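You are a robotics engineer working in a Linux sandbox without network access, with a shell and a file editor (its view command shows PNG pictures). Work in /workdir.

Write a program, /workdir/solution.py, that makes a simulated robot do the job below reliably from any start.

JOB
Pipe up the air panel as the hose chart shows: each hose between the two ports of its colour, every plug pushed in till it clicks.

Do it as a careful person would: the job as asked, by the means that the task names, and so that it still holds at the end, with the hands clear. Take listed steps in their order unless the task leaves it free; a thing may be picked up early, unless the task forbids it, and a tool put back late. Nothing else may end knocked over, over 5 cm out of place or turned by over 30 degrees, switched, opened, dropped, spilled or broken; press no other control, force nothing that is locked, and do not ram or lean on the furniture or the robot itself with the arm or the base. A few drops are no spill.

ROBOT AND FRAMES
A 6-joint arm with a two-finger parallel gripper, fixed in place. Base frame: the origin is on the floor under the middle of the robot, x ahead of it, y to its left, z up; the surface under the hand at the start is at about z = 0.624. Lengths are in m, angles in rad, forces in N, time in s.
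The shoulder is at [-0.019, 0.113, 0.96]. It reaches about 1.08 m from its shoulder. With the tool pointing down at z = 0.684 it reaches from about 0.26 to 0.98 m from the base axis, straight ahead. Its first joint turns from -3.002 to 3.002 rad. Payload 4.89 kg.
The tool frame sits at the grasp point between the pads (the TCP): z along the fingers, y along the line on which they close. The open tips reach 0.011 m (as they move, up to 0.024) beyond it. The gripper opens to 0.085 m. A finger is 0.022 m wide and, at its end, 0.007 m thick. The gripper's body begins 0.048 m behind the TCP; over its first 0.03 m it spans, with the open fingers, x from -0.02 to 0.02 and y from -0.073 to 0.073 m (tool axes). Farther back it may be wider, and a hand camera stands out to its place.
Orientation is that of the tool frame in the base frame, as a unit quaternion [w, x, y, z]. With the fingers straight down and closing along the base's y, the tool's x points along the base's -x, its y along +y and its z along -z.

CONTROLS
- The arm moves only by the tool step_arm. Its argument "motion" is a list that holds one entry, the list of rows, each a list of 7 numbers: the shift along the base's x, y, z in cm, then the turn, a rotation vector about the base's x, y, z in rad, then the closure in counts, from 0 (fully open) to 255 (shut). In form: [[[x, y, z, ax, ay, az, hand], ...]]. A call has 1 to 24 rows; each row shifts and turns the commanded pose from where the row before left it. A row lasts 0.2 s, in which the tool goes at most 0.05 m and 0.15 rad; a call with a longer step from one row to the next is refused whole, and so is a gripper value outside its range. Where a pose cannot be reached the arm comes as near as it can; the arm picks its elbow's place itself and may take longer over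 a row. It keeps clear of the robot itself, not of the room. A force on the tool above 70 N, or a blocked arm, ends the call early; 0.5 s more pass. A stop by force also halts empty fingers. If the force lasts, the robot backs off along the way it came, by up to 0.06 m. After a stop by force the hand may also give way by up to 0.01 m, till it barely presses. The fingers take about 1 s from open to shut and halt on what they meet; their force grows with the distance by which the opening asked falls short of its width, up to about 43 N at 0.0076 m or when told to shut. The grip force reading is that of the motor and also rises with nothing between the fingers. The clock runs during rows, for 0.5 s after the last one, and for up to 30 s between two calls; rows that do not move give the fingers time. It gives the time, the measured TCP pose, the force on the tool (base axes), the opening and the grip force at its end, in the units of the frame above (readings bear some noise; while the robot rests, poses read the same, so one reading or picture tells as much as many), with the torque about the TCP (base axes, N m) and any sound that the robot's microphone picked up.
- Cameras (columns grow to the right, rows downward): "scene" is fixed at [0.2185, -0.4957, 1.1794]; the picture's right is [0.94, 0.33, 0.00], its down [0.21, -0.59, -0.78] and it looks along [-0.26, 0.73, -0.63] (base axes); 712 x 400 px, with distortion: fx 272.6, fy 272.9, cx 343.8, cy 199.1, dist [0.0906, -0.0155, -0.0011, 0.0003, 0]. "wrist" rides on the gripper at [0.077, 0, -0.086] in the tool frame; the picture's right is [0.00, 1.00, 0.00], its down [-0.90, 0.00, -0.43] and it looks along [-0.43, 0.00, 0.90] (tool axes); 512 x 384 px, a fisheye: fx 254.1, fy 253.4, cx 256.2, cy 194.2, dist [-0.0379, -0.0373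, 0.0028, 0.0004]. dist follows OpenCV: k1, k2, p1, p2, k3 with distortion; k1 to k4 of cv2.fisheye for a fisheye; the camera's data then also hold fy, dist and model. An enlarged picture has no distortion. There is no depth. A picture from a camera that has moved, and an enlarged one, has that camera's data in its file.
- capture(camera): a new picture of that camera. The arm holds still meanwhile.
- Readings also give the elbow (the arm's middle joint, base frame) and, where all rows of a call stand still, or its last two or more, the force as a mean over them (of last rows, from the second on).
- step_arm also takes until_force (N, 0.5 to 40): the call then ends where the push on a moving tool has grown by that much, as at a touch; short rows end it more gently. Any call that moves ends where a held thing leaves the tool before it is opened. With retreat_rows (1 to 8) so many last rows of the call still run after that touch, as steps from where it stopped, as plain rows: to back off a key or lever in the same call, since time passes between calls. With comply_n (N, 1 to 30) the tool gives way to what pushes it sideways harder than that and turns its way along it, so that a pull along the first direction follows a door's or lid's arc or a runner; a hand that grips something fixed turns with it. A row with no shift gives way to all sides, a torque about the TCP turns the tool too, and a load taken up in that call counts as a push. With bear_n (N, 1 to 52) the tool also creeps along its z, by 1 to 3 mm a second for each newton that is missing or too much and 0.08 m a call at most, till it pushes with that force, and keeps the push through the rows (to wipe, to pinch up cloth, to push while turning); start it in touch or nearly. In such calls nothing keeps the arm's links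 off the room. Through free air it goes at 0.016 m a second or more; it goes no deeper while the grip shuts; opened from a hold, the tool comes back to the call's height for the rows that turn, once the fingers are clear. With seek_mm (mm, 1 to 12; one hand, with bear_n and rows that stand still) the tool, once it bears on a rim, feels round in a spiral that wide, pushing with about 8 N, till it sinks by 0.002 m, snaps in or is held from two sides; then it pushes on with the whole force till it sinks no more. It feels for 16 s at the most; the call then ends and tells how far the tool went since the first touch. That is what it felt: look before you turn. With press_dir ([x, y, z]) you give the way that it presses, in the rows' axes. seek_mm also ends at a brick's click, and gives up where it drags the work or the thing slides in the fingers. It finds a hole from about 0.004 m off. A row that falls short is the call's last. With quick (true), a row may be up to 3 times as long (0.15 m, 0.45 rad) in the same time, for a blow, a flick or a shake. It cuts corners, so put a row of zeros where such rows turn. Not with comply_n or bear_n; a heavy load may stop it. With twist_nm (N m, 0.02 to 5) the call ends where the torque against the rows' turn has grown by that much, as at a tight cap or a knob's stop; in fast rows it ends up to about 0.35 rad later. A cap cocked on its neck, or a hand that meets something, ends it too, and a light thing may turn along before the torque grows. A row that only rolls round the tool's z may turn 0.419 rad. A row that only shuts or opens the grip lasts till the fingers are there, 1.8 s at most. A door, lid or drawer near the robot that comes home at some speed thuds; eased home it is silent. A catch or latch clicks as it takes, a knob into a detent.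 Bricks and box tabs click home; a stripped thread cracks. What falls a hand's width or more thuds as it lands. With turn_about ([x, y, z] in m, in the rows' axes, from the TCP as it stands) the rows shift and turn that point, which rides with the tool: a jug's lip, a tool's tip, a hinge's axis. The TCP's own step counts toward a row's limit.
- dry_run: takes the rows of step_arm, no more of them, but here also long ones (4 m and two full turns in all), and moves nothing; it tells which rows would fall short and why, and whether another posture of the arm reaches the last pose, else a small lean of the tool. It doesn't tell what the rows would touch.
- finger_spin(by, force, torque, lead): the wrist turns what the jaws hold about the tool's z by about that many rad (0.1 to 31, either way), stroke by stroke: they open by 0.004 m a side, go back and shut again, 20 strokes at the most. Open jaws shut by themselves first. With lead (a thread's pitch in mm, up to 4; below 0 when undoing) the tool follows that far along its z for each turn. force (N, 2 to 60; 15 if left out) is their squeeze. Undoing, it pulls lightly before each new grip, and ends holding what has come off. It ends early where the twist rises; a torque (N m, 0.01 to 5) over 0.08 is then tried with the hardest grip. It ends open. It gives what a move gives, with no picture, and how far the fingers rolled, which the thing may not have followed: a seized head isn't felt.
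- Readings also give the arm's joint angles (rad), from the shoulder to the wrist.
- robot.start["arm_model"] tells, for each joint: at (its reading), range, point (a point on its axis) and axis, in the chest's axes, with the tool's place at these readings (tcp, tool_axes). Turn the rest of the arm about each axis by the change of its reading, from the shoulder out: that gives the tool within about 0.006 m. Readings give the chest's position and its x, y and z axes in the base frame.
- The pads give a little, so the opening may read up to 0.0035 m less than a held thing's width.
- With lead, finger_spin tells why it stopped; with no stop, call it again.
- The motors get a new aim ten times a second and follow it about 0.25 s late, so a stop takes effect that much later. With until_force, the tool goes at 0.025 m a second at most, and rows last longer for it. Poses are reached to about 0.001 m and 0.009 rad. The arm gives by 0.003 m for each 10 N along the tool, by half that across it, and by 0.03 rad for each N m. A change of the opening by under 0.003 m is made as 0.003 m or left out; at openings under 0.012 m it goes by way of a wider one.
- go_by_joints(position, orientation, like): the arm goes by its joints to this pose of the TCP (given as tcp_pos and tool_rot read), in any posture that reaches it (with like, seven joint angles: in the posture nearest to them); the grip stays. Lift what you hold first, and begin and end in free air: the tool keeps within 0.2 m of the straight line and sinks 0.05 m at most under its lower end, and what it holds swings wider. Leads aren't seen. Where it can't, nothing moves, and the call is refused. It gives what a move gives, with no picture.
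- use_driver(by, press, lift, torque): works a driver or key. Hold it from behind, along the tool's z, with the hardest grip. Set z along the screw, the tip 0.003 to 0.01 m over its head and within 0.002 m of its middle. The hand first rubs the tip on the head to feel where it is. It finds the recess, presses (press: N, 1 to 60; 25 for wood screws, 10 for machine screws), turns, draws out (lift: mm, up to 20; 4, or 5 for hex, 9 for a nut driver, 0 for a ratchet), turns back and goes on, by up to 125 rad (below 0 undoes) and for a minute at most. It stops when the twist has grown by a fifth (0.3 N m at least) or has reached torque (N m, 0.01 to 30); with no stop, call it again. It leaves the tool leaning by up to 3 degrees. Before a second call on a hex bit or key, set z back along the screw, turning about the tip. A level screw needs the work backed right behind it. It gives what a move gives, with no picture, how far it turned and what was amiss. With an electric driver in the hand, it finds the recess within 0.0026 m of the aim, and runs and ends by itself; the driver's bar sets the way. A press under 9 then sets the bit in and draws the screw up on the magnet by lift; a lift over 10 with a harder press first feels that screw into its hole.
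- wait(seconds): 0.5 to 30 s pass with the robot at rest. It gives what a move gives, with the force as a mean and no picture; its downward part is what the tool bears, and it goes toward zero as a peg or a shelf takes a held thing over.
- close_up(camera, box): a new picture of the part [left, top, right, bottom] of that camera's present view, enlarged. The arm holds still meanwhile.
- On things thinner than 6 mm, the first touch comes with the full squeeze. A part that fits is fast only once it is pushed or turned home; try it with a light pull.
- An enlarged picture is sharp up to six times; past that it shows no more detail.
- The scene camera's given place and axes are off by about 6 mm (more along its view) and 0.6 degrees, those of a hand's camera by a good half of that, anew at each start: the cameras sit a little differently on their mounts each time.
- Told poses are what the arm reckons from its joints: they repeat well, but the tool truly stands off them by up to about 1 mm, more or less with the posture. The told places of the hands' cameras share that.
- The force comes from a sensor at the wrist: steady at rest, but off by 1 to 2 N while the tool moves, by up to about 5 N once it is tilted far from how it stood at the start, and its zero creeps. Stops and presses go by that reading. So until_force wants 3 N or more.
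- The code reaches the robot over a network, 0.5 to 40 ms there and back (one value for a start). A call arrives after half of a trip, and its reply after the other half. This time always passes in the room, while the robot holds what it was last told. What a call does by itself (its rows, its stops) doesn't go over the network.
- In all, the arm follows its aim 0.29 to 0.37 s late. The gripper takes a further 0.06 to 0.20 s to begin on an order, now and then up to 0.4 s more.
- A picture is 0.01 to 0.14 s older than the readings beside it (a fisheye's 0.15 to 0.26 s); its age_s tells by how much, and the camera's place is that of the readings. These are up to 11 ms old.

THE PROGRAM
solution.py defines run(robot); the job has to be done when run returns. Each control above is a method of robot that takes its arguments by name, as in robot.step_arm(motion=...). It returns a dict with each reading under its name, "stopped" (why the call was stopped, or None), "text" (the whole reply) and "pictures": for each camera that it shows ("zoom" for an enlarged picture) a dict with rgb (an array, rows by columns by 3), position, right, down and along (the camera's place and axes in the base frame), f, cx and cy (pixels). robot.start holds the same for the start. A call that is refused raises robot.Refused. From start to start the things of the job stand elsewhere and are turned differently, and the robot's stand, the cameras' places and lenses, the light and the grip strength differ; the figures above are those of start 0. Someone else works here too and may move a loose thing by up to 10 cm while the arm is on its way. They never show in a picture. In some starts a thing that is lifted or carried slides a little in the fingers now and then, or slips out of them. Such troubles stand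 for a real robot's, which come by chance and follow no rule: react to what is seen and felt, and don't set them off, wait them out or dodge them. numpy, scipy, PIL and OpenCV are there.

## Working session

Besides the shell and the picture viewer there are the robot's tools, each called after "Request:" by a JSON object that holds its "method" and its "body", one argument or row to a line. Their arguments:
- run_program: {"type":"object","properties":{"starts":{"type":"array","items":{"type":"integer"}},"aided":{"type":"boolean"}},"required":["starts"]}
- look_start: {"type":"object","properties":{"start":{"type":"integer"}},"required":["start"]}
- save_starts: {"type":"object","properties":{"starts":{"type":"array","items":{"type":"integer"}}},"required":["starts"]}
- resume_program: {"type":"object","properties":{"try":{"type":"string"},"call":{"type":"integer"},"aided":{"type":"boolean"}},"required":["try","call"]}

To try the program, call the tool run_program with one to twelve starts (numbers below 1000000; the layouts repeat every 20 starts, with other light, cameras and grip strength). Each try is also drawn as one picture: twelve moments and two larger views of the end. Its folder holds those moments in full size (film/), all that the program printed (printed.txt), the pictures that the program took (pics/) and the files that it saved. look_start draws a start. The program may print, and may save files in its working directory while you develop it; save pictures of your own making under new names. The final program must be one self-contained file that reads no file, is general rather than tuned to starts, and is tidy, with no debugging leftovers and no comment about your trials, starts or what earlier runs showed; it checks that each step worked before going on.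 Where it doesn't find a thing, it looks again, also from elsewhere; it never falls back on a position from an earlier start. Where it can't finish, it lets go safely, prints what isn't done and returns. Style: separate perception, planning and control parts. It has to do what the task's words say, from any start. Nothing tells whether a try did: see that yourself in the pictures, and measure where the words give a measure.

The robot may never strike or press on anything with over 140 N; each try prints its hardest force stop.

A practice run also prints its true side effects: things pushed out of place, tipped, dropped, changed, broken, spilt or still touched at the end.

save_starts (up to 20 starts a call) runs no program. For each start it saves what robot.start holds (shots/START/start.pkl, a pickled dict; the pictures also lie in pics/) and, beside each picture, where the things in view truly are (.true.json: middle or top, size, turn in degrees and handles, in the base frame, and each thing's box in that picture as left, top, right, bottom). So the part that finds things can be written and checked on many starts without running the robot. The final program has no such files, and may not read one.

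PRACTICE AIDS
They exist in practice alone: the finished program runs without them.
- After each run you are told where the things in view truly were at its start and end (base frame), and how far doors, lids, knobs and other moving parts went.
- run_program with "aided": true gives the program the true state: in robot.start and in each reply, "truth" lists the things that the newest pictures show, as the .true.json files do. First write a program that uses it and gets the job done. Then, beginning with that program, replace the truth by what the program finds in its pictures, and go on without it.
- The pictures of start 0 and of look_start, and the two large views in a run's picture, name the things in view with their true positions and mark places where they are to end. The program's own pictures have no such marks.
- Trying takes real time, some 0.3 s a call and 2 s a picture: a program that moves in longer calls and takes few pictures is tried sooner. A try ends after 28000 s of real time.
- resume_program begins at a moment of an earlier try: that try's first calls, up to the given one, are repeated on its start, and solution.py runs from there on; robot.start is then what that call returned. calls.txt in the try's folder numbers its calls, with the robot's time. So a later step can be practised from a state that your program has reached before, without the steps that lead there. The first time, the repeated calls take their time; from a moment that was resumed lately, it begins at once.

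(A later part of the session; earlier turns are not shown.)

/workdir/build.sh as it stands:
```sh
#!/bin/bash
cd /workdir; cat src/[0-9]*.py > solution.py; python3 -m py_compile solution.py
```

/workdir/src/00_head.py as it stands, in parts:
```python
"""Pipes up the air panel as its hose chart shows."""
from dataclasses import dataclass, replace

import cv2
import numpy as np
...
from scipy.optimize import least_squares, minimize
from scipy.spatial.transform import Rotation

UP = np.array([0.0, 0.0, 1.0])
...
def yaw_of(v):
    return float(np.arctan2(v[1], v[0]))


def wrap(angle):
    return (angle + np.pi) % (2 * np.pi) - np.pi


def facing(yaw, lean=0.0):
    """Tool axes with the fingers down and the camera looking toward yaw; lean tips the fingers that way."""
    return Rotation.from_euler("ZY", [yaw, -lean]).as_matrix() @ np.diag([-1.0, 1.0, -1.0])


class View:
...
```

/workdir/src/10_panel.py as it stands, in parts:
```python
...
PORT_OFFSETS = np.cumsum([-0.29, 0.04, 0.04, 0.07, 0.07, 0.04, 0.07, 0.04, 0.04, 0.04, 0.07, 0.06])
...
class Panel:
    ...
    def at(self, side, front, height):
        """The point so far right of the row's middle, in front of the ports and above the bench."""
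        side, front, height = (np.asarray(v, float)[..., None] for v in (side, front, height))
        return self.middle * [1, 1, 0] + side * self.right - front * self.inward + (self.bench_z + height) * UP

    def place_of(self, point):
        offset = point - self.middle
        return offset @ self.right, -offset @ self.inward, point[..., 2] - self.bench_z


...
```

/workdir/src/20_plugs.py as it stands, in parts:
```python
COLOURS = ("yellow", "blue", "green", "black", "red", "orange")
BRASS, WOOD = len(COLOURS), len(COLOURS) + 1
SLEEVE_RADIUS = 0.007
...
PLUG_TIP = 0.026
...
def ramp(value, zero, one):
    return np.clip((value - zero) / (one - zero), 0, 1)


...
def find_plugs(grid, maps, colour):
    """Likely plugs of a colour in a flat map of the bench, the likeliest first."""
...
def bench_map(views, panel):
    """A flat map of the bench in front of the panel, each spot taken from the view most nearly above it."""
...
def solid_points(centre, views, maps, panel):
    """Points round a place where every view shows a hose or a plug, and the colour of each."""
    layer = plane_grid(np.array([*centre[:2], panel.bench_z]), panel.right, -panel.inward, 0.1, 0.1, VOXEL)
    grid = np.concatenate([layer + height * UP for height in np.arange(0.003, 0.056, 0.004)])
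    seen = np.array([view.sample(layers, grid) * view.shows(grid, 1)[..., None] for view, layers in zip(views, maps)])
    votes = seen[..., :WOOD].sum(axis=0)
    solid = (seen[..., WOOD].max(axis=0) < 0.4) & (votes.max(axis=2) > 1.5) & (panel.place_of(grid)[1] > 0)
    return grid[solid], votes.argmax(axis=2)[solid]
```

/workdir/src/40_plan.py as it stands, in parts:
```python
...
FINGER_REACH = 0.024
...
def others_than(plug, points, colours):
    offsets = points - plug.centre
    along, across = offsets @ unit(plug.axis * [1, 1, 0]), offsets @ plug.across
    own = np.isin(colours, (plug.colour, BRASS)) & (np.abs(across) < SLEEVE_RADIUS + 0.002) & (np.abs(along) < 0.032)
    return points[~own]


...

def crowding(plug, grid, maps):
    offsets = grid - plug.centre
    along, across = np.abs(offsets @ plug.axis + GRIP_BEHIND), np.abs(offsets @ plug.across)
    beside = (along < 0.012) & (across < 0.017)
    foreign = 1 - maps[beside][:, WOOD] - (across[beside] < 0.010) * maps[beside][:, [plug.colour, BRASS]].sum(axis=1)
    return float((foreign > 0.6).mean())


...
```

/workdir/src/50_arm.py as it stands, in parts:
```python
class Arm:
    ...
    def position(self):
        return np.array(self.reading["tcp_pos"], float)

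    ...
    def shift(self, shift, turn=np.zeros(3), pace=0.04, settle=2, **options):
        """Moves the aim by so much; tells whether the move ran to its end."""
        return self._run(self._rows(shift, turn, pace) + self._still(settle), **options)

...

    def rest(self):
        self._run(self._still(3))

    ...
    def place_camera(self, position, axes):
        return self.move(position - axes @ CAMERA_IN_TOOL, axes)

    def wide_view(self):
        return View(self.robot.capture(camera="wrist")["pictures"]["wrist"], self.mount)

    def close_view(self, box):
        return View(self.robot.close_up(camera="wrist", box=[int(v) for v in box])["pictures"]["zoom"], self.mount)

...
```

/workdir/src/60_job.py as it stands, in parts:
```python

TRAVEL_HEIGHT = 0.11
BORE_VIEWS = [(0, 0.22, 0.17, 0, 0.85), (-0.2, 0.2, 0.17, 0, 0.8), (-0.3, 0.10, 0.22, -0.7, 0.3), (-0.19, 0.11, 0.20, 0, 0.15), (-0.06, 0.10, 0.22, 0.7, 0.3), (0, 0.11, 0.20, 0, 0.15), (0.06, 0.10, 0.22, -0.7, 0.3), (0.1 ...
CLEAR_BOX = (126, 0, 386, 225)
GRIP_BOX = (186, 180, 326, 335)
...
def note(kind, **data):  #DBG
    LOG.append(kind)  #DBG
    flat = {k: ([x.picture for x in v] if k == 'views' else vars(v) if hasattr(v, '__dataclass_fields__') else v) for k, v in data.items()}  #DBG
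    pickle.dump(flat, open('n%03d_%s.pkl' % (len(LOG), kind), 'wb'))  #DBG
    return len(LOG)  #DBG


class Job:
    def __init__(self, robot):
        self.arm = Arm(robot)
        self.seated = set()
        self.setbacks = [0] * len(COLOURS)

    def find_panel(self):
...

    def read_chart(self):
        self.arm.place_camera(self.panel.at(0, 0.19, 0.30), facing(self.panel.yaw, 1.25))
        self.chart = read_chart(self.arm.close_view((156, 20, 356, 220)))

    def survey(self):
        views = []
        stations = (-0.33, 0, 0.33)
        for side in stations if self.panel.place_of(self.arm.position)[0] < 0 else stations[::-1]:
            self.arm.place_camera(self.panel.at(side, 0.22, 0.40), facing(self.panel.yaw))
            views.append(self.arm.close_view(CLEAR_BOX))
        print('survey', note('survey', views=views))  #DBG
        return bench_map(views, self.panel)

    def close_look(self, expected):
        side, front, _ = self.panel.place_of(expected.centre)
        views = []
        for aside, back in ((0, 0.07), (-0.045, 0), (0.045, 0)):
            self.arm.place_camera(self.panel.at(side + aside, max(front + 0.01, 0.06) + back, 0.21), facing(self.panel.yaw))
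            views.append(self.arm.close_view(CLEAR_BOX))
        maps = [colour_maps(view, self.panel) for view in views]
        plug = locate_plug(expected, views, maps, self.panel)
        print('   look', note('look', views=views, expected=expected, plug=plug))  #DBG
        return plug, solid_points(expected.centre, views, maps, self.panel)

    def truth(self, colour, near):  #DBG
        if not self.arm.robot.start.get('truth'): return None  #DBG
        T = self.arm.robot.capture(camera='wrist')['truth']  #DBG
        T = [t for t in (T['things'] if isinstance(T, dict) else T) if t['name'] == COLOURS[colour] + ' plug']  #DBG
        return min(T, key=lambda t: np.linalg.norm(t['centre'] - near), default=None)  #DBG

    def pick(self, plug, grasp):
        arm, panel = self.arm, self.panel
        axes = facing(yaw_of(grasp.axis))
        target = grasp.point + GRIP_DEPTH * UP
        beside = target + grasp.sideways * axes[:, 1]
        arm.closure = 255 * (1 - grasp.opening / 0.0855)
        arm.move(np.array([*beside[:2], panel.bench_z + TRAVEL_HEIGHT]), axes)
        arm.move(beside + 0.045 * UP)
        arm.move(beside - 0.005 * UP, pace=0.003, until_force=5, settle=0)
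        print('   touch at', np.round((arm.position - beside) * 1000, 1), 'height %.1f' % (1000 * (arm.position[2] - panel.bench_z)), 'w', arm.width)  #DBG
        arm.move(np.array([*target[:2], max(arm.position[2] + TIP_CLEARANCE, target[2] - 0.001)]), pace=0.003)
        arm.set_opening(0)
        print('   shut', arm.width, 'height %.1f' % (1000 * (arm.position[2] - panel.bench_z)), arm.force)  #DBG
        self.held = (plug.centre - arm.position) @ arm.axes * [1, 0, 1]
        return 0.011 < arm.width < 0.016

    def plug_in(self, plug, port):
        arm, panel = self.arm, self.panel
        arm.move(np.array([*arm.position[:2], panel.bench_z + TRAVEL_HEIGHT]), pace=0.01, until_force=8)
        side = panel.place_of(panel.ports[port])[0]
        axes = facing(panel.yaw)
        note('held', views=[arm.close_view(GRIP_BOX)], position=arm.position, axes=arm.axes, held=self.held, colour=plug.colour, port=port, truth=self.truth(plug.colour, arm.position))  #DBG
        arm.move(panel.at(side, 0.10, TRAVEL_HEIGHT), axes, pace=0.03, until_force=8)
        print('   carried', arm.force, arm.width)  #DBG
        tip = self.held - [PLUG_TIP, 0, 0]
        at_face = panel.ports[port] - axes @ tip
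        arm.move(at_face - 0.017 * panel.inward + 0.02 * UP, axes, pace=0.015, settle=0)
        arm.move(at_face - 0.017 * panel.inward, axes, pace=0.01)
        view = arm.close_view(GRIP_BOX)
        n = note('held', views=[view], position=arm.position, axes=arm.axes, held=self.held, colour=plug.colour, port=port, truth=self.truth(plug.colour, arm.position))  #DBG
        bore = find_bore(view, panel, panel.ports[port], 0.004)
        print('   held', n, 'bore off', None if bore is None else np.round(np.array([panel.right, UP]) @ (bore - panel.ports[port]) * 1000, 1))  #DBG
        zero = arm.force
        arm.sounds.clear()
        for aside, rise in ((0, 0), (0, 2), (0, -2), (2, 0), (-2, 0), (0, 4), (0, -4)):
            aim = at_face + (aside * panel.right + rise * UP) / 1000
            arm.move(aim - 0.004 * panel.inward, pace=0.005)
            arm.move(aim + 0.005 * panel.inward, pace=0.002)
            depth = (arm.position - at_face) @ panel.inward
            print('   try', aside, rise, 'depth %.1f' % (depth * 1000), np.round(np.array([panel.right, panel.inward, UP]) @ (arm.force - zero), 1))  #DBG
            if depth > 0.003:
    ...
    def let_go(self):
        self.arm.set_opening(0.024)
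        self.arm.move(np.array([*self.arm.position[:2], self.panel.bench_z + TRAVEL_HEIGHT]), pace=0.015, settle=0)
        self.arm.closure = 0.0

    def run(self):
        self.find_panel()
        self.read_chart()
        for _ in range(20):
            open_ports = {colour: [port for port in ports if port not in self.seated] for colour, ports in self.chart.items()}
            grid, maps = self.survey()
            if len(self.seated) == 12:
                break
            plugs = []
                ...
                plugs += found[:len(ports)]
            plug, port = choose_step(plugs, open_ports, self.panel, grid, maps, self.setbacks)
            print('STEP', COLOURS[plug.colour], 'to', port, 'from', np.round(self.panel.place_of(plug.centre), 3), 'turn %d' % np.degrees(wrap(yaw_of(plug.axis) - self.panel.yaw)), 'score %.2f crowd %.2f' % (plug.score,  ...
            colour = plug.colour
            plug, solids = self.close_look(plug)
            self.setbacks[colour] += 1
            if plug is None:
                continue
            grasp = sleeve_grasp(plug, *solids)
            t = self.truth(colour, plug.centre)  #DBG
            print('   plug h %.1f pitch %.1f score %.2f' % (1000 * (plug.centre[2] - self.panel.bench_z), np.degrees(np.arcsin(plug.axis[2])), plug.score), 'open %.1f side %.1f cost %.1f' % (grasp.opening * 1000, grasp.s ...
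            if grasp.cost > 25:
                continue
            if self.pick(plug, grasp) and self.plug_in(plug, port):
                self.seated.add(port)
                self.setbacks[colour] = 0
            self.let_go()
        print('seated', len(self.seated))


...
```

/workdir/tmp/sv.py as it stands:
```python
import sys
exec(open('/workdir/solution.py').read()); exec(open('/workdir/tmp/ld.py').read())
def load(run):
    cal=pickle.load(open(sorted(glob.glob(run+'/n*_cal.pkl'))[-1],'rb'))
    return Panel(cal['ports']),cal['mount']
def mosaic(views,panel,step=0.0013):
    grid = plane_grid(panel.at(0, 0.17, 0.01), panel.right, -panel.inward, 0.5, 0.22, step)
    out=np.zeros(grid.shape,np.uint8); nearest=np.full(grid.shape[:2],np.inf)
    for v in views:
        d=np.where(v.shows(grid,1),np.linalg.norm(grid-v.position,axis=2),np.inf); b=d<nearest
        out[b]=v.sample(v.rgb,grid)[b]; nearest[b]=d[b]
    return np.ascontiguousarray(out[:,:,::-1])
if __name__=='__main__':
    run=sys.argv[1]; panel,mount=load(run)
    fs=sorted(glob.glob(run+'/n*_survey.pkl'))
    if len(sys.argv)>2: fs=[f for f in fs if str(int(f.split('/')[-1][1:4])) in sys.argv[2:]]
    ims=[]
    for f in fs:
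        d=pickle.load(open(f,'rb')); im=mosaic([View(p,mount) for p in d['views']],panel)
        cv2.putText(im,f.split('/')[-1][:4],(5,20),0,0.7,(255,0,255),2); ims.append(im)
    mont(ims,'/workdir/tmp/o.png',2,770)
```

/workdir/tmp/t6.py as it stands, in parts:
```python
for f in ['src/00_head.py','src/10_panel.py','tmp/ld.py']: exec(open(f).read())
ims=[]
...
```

View /workdir/tmp/o.png

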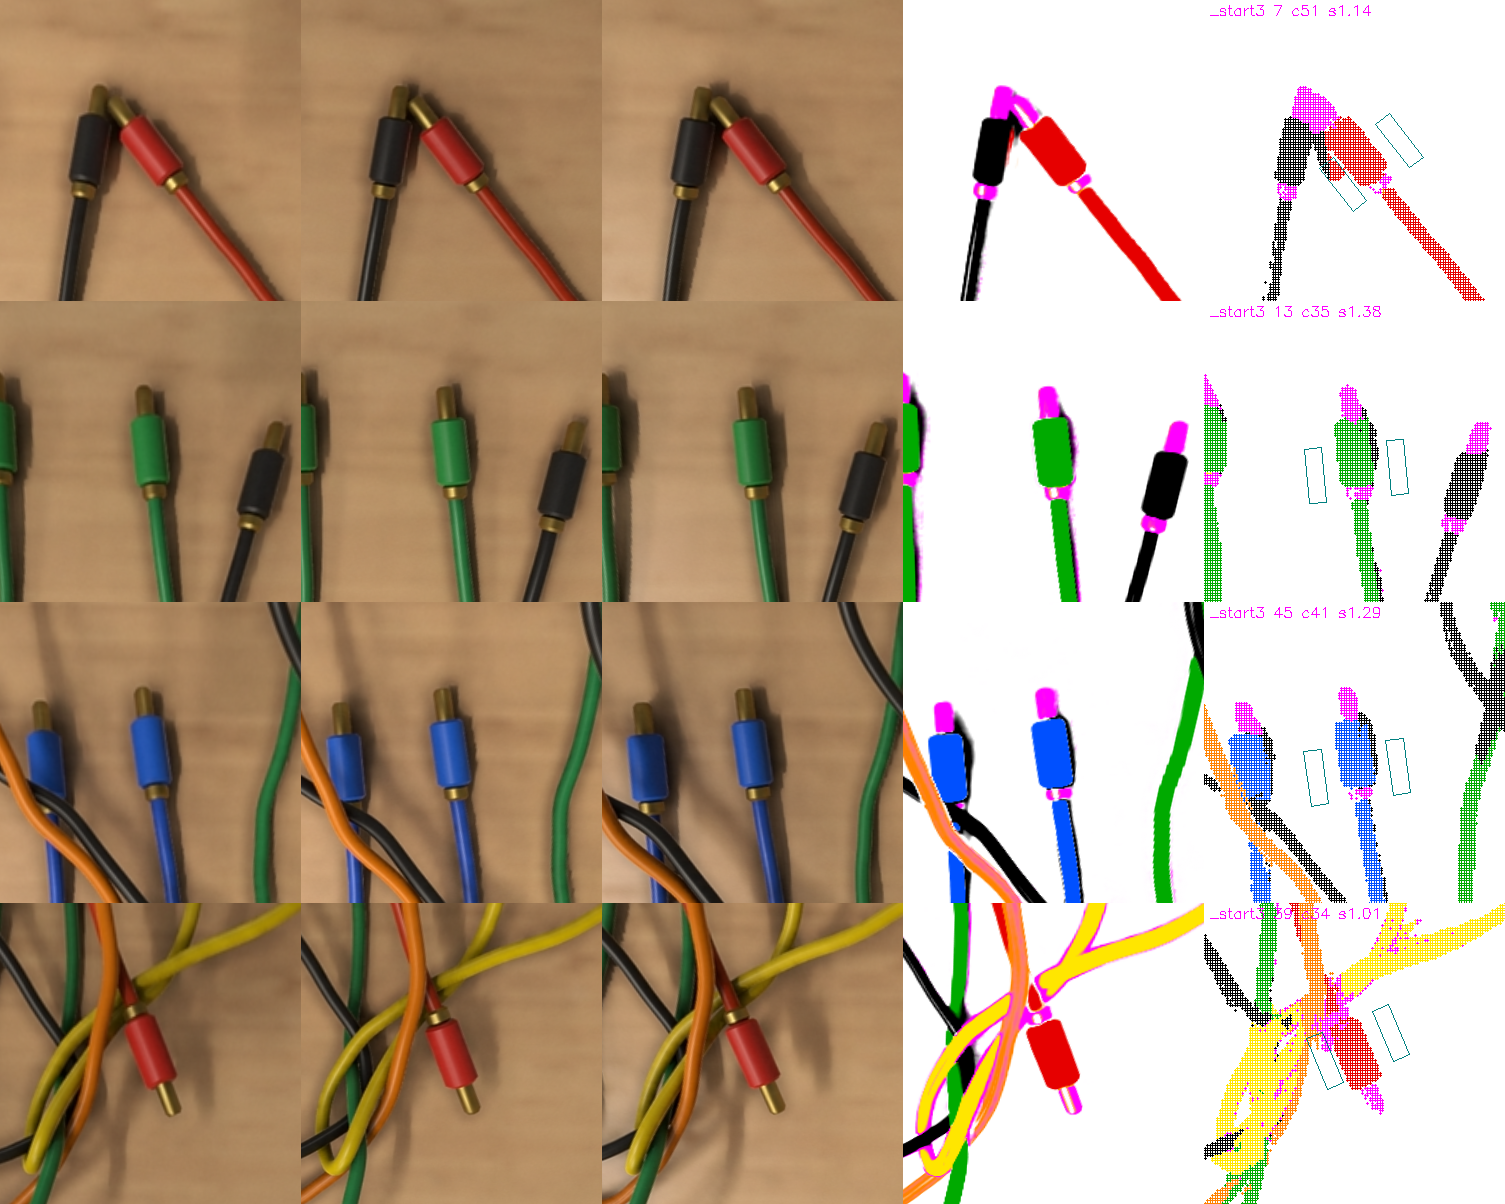

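```bash
cd /workdir && python3 - <<'EOF'
import re
p='src/20_plugs.py'; s=open(p).read()
old=s[s.index("    votes = seen[..., :WOOD]"):]
s=s.replace(old,'''    agreed = seen[..., :WOOD].min(axis=0)
    solid = (agreed.sum(axis=2) > 0.4) & (panel.place_of(grid)[1] > 0)
    return grid[solid], agreed.argmax(axis=2)[solid]


@dataclass
class Hose:
    """A hose as the bench map shows it: its loose plugs, its course (side, front) and the hoses that lie over it."""
    colour: int
    plugs: list
    course: np.ndarray
    beneath: set


def find_hoses(grid, maps, panel, seated):
    """All hoses on the bench; seated gives the colour of the plug in each filled port."""
    places = np.dstack(panel.place_of(grid)[:2])
    bench = cv2.morphologyEx((maps[..., WOOD] > 0.5).astype(np.uint8), cv2.MORPH_CLOSE, np.ones((25, 25))) > 0
    pieces = []
    for colour in range(len(COLOURS)):
        own = (maps[..., colour] > 0.5) & bench & (places[..., 1] > 0.005) & (places[..., 1] < 0.36)
        labels = ndimage.label(ndimage.binary_opening(own, np.ones((2, 2))), np.ones((3, 3)))[0]
        pieces.append(labels * (np.bincount(labels.ravel()) >= 25)[labels])
    surroundings = [cv2.dilate((labels > 0).astype(np.uint8), np.ones((9, 9))) > 0 for labels in pieces]
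    hoses = []
    for colour, labels in enumerate(pieces):
        filled = [panel.ports[port] for port in seated if seated[port] == colour]
        plugs = [plug for plug in (find_plugs(grid, maps, colour) if len(filled) < 2 else [])
                 if all(np.linalg.norm((plug.centre - port)[:2]) > 0.025 for port in filled)]
        cut_by = {other for other, near in enumerate(surroundings) if len(np.unique(labels[near & (labels > 0)])) > 1}
        hoses.append(Hose(colour, plugs[:2 - len(filled)], places[::2, ::2][labels[::2, ::2] > 0], cut_by - {colour}))
    return hoses
''')
s=s.replace('"""Points round a place where every view shows a hose or a plug, and the colour of each."""','"""Points round a place where all views show the same hose colour or brass, and the colour of each."""')
open(p,'w').write(s)

p='src/40_plan.py'; s=open(p).read()
s=s.replace('''    own = np.isin(colours, (plug.colour, BRASS)) & (np.abs(across) < SLEEVE_RADIUS + 0.002) & (np.abs(along) < 0.032)
    return points[~own]''','''    shadow = (colours == BLACK) & (offsets[:, 2] < 0.003)
    own = (np.isin(colours, (plug.colour, BRASS)) | shadow) & (np.abs(across) < SLEEVE_RADIUS + 0.0035) & (np.abs(along) < 0.032)
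    return points[~own]''')
s=s[:s.index("def crowding")]+'''HOSE_HALF_LENGTH = 0.24
SPREAD = 0.10
LAY_FRONT = 0.10
PARKING_SIDE = 0.375


@dataclass
class Move:
    """Take a plug to a port or, with no port, lay it down at a side; the hose's other plug is to land at landing."""
    plug: Plug
    port: int
    side: float
    landing: float


def loop_between(left, right, front):
    """The course (side, front) of a hose whose two ends lie at these places."""
    half = (right - left) / 2
    angle = np.linspace(0, np.pi, 120)
    depth = np.sqrt(HOSE_HALF_LENGTH ** 2 - half ** 2)
    return np.column_stack([left + half * (1 - np.cos(angle)), front + depth * np.sin(angle)])


class Sequencer:
    """Finds the order of moves that best keeps loose plugs in the open and takes upper hoses first.

    In a state each hose is AS_SEEN, PLUGGED or parked at one end of the bench (-1 or 1).
    """
    AS_SEEN, PLUGGED = 0, 2
    LANES = np.arange(-0.44, 0.441, 0.005)

    def __init__(self, hoses, chart, panel, setbacks):
        self.hoses, self.chart, self.setbacks = hoses, chart, setbacks
        self.plugs = [sorted(hose.plugs, key=lambda plug: panel.place_of(plug.centre)[0]) for hose in hoses]
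        self.courses, self.ends = {}, {}
        for colour, hose in enumerate(hoses):
            self.courses[colour, self.AS_SEEN] = KDTree(hose.course)
            self.ends[colour, self.AS_SEEN] = [panel.place_of(plug.centre)[:2] for plug in self.plugs[colour]]
            self.courses[colour, self.PLUGGED] = KDTree(loop_between(*PORT_OFFSETS[chart[colour]], 0))
            for bay in (-1, 1):
                sides = bay * PARKING_SIDE + np.array([-0.5, 0.5]) * SPREAD
                self.courses[colour, bay] = KDTree(loop_between(*sides, LAY_FRONT - PLUG_TIP))
                self.ends[colour, bay] = [(side, LAY_FRONT) for side in sides]
        strips = np.dstack(np.meshgrid(self.LANES, np.arange(0.06, 0.171, 0.01)))
        self.lane_room = {key: course.query(strips)[0].min(axis=0) for key, course in self.courses.items()}
        self.best = lru_cache(None)(self._best)
        self.hindrance = lru_cache(None)(self._hindrance)

    def _hindrance(self, hose, other):
        """For each plug of a hose, how much another hose stands in the way of lifting by it."""
        if other[1] == self.AS_SEEN:
            covered = hose[1] == self.AS_SEEN and other[0] in self.hoses[hose[0]].beneath
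        else:
            covered = self.courses[hose].count_neighbors(self.courses[other], 0.005) > 0
        loose = other[1] != self.PLUGGED and bool(self.plugs[other[0]])
        room = self.courses[other].query(self.ends[hose])[0]
        return covered * (3.0 if loose else 1.2) + 6 * ramp(room, 0.024 if other[1] == hose[1] else 0.04, 0.012)

    def _options(self, state, colour):
        """Each way to move a hose as (cost, its new status, which plug, port, side, landing)."""
        others = [other for other in enumerate(state) if other[0] != colour]
        lifting = sum(self.hindrance((colour, state[colour]), other) for other in others)
        crowding = 6 * ramp(np.min([self.lane_room[other] for other in others], axis=0), 0.07, 0.0) ** 2
        for end, cost in enumerate(lifting):
            way = 1 - 2 * end
            if state[colour] == self.AS_SEEN:
                cost += self.setbacks(self.plugs[colour][end])
                for bay in {-1, 1} - set(state):
                    side, landing = bay * PARKING_SIDE + way * np.array([-0.5, 0.5]) * SPREAD
                    yield cost + 1.5 + 0.3 * np.interp([side, landing], self.LANES, crowding).sum(), bay, end, None, side, landing
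            port = self.chart[colour][end]
            spread = way * (self.LANES - PORT_OFFSETS[port])
            costs = np.where((spread > SPREAD - 0.011) & (spread < 0.23), crowding + 6 * np.abs(spread - SPREAD), np.inf)
            yield cost + costs.min(), self.PLUGGED, end, port, PORT_OFFSETS[port], self.LANES[costs.argmin()]

    def _best(self, state):
        """The least cost of finishing from a state, and the first move."""
        plans = []
        for colour, status in enumerate(state):
            if status != self.PLUGGED and self.plugs[colour]:
                for cost, after, *move in self._options(state, colour):
                    plans.append((cost + 0.9 * self.best(state[:colour] + (after,) + state[colour + 1:])[0], colour, move))
        return min(plans, key=lambda plan: plan[0], default=(0.0, None, None))

    def first_move(self):
        cost, colour, (end, *where) = self.best((self.AS_SEEN,) * len(self.hoses))
        state, text = [0] * 6, ''  #DBG
        while self.best(tuple(state))[1] is not None:  #DBG
            c, k, (e, port, side, landing) = self.best(tuple(state)); state[k] = int(np.sign(side)) if port is None else 2  #DBG
            text += ' %s%s>%s(%.2f,%.1f)' % (COLOURS[k], 'LR'[e], 'park' if port is None else port, landing, c - 0.9 * self.best(tuple(state))[0])  #DBG
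        print('   plan %.1f' % cost, text, {COLOURS[h.colour]: [COLOURS[o] for o in h.beneath] for h in self.hoses if h.beneath and h.plugs})  #DBG
        return Move(self.plugs[colour][end], *where)
'''
open(p,'w').write(s)

p='src/00_head.py'; s=open(p).read()
s=s.replace("from dataclasses import dataclass, replace\n","from dataclasses import dataclass, replace\nfrom functools import lru_cache\n")
s=s.replace("from scipy.spatial.transform","from scipy.spatial import KDTree\nfrom scipy.spatial.transform")
open(p,'w').write(s)
p='src/20_plugs.py'; s=open(p).read()
s=s.replace('BRASS, WOOD = len(COLOURS), len(COLOURS) + 1','BLACK, BRASS, WOOD = COLOURS.index("black"), len(COLOURS), len(COLOURS) + 1')
open(p,'w').write(s)

p='src/50_arm.py'; s=open(p).read()
s=s.replace('''    def rest(self):''','''    def move_upright(self, position, yaw, **options):
        """Moves with the fingers down, turning the way round that keeps the wrist within its range."""
        roll = self.reading["joint angles"][-1]
        turn = roll - wrap(roll - yaw + yaw_of(-self.axes[:, 0]))
        if abs(turn) > 2 and not self.shift((position - self.position) / 2, turn / 2 * UP, **options):
            return False
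        return self.move(position, facing(yaw), **options)

    def rest(self):''')
open(p,'w').write(s)

p='src/60_job.py'; s=open(p).read()
a=s.index("    def read_chart(self):"); b=s.index("    def close_look")
s=s[:a]+'''    def read_chart(self):
        for side in (0, -0.1, 0.1):
            self.arm.place_camera(self.panel.at(side, 0.19, 0.30), facing(self.panel.yaw, 1.25))
            self.chart = read_chart(self.arm.close_view((131, 10, 381, 230)))
            if self.chart:
                return

    def survey(self):
        views = []
        stations = (-0.38, -0.19, 0, 0.19, 0.38)
        for side in stations if self.panel.place_of(self.arm.position)[0] < 0 else stations[::-1]:
            self.arm.place_camera(self.panel.at(side, 0.22, 0.40), facing(self.panel.yaw))
            views.append(self.arm.close_view(CLEAR_BOX))
        hoses = find_hoses(*bench_map(views, self.panel), self.panel, self.seated)
        print('survey', note('survey', views=views, seated=self.seated), ' '.join('%s(%.3f %.3f %d %.2f)' % (COLOURS[p.colour][:3], *self.panel.place_of(p.centre)[:2], np.degrees(wrap(yaw_of(p.axis) - self.panel.yaw)), p.score) for h in hoses for p in h.plugs))  #DBG
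        return hoses

'''+s[b:]
s=s.replace("self.seated = set()","self.seated = {}").replace("self.setbacks = [0] * len(COLOURS)","self.failures = []")
s=s.replace("arm.move(np.array([*beside[:2], panel.bench_z + TRAVEL_HEIGHT]), axes)","arm.move_upright(np.array([*beside[:2], panel.bench_z + TRAVEL_HEIGHT]), yaw_of(grasp.axis))")
a=s.index("    def plug_in("); b=s.index("        tip = self.held")
s=s[:a]+'''    def log_held(self, plug, word):  #DBG
        arm = self.arm  #DBG
        t = self.truth(plug.colour, arm.position)  #DBG
        n = note('held', views=[arm.close_view(GRIP_BOX)], position=arm.position, axes=arm.axes, held=self.held, colour=plug.colour, truth=t, word=word, width=arm.width)  #DBG
        print('   ' + word, n, arm.width, np.round(self.held * 1000, 1), t and (np.round(((t['centre'] - arm.position) @ arm.axes + [0.0065, 0, 0]) * 1000, 1), t['tilt']))  #DBG

    def carry(self, move):
        arm, panel = self.arm, self.panel
        side, front, _ = panel.place_of(arm.position)
        self.log_held(move.plug, 'gripped')  #DBG
        arm.move(panel.at(side, front, TRAVEL_HEIGHT), pace=0.01, until_force=8)
        self.log_held(move.plug, 'lifted')  #DBG
        if move.landing is not None:
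            arm.move_upright(panel.at(side, 0.08, HANG_HEIGHT), panel.yaw, pace=0.03, until_force=8)
            over = move.landing - SPREAD * np.sign(move.landing - move.side)
            arm.move(panel.at(over, 0.08, HANG_HEIGHT), facing(panel.yaw), pace=0.02, settle=8)
            arm.wide_view()  #DBG
            self.log_held(move.plug, 'hung')  #DBG
            arm.move(panel.at(over, 0.09, 0.18), facing(panel.yaw), pace=0.02)
        arm.move_upright(panel.at(move.side, LAY_FRONT, TRAVEL_HEIGHT), panel.yaw, pace=0.03, until_force=8)
        return 0.011 < arm.width < 0.016

    def lay_down(self):
        self.arm.move(np.array([*self.arm.position[:2], self.panel.bench_z + FINGER_REACH + 0.003]), pace=0.01, until_force=4)

    def plug_in(self, plug, port):
        arm, panel = self.arm, self.panel
        axes = facing(panel.yaw)
'''+s[b:]
a=s.index("        view = arm.close_view(GRIP_BOX)"); b=s.index("        zero = arm.force")
s=s[:a]+"        self.log_held(plug, 'offered')  #DBG\n"+s[b:]
a=s.index("    def run(self):"); b=s.index("            grasp = sleeve_grasp")
s=s[:a]+'''    def setbacks(self, plug):
        return 4 * sum(np.linalg.norm(plug.centre - place) < 0.015 for place in self.failures) + 6 * ramp(plug.score, 0.6, 0.3)

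    def run(self):
        self.find_panel()
        self.read_chart()
        for _ in range(22):
            hoses = self.survey()
            if len(self.seated) == 12:
                break
            begun = [hose for hose in hoses if hose.plugs and hose.colour in self.seated.values()]
            if begun:
                port, = (port for port in self.chart[begun[0].colour] if port not in self.seated)
                move = Move(begun[0].plugs[0], port, PORT_OFFSETS[port], None)
            else:
                move = Sequencer(hoses, self.chart, self.panel, self.setbacks).first_move()
            colour = move.plug.colour
            print('STEP', COLOURS[colour], 'to', move.port, move.landing, 'from', np.round(self.panel.place_of(move.plug.centre), 3), self.arm.reading['clock'])  #DBG
            plug, solids = self.close_look(move.plug)
            tried = self.setbacks(move.plug)
            self.failures.append(move.plug.centre)
            if plug is None:
                continue
'''+s[b:]
a=s.index("            if grasp.cost > 25:"); b=s.index("            self.let_go()\n        print")
s=s[:a]+'''            if grasp.cost > 25 + 20 * tried:
                continue
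            if self.pick(plug, grasp) and self.carry(move):
                if move.port is None:
                    self.lay_down()
                elif self.plug_in(plug, move.port):
                    self.seated[move.port] = colour
                self.failures.pop()
'''+s[b:]
s=s.replace("TRAVEL_HEIGHT = 0.11\n","TRAVEL_HEIGHT = 0.11\nHANG_HEIGHT = 0.50\n")
open(p,'w').write(s)
EOF
./build.sh; python3 - <<'EOF'
import pickle
d=pickle.load(open('/workdir/shots/0/start.pkl','rb')); print(d.keys())
EOF
cat > tmp/p1.py <<'EOF'
exec(open('/workdir/tmp/sv.py').read().split("if __name__")[0])
chart={3:[0,3],5:[1,4],1:[2,6],0:[5,7],4:[8,10],2:[9,11]}
for f in sys.argv[1:]:
    panel,mount=load(f.rsplit('/',1)[0]); d=pickle.load(open(f,'rb')); t=time.time()
    hoses=find_hoses(*bench_map([View(p,mount) for p in d['views']],panel),panel,d.get('seated',{})); t1=time.time()
    m=Sequencer(hoses,chart,panel,lambda p:0).first_move(); print(f,round(t1-t,1),round(time.time()-t1,1),[len(h.course) for h in hoses])
EOF
python3 tmp/p1.py runs/010_start3/n*survey.pkl
```

```text
dict_keys(['stopped', 'text', 'clock', 'tcp_pos', 'tool_rot', 'ft_force', 'wrist_torque', 'width', 'grasp_force', 'joint angles', 'elbow', 'chest position', 'chest axes', 'pictures', 'arm_model'])
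   plan 7.2  orangeL>park(0.42,1.5) redL>8(0.22,0.0) greenL>9(0.28,3.7) yellowR>7(-0.07,0.4) blackL>park(-0.33,2.7) blueL>2(-0.11,0.0) orangeR>4(-0.26,0.7) blackR>3(-0.31,0.5) {'blue': ['yellow'], 'green': ['black'], 'black': ['green']}
runs/010_start3/n002_survey.pkl 0.4 0.2 [418, 412, 394, 471, 418, 442]
   plan 2.7  redR>10(0.14,0.3) greenR>11(0.06,0.9) yellowR>7(-0.02,0.0) blueL>2(-0.11,0.0) orangeR>4(-0.26,2.0) blackR>3(-0.31,0.5) {'blue': ['yellow']}
runs/010_start3/n004_survey.pkl 0.3 0.2 [414, 414, 390, 469, 415, 426]
   plan 2.7  redR>10(0.14,0.3) greenR>11(0.06,0.9) yellowR>7(-0.02,0.0) blueL>2(-0.11,0.0) orangeR>4(-0.26,2.0) blackR>3(-0.31,0.5) {}
runs/010_start3/n006_survey.pkl 0.3 0.2 [433, 402, 392, 423, 417, 423]
   plan 3.0  redL>8(0.21,0.6) greenR>11(0.06,0.9) yellowR>7(-0.02,0.0) blueL>2(-0.09,0.1) orangeR>4(-0.26,2.0) blackR>3(-0.31,0.5) {'green': ['red']}
runs/010_start3/n008_survey.pkl 0.3 0.2 [425, 414, 376, 407, 405, 428]
```

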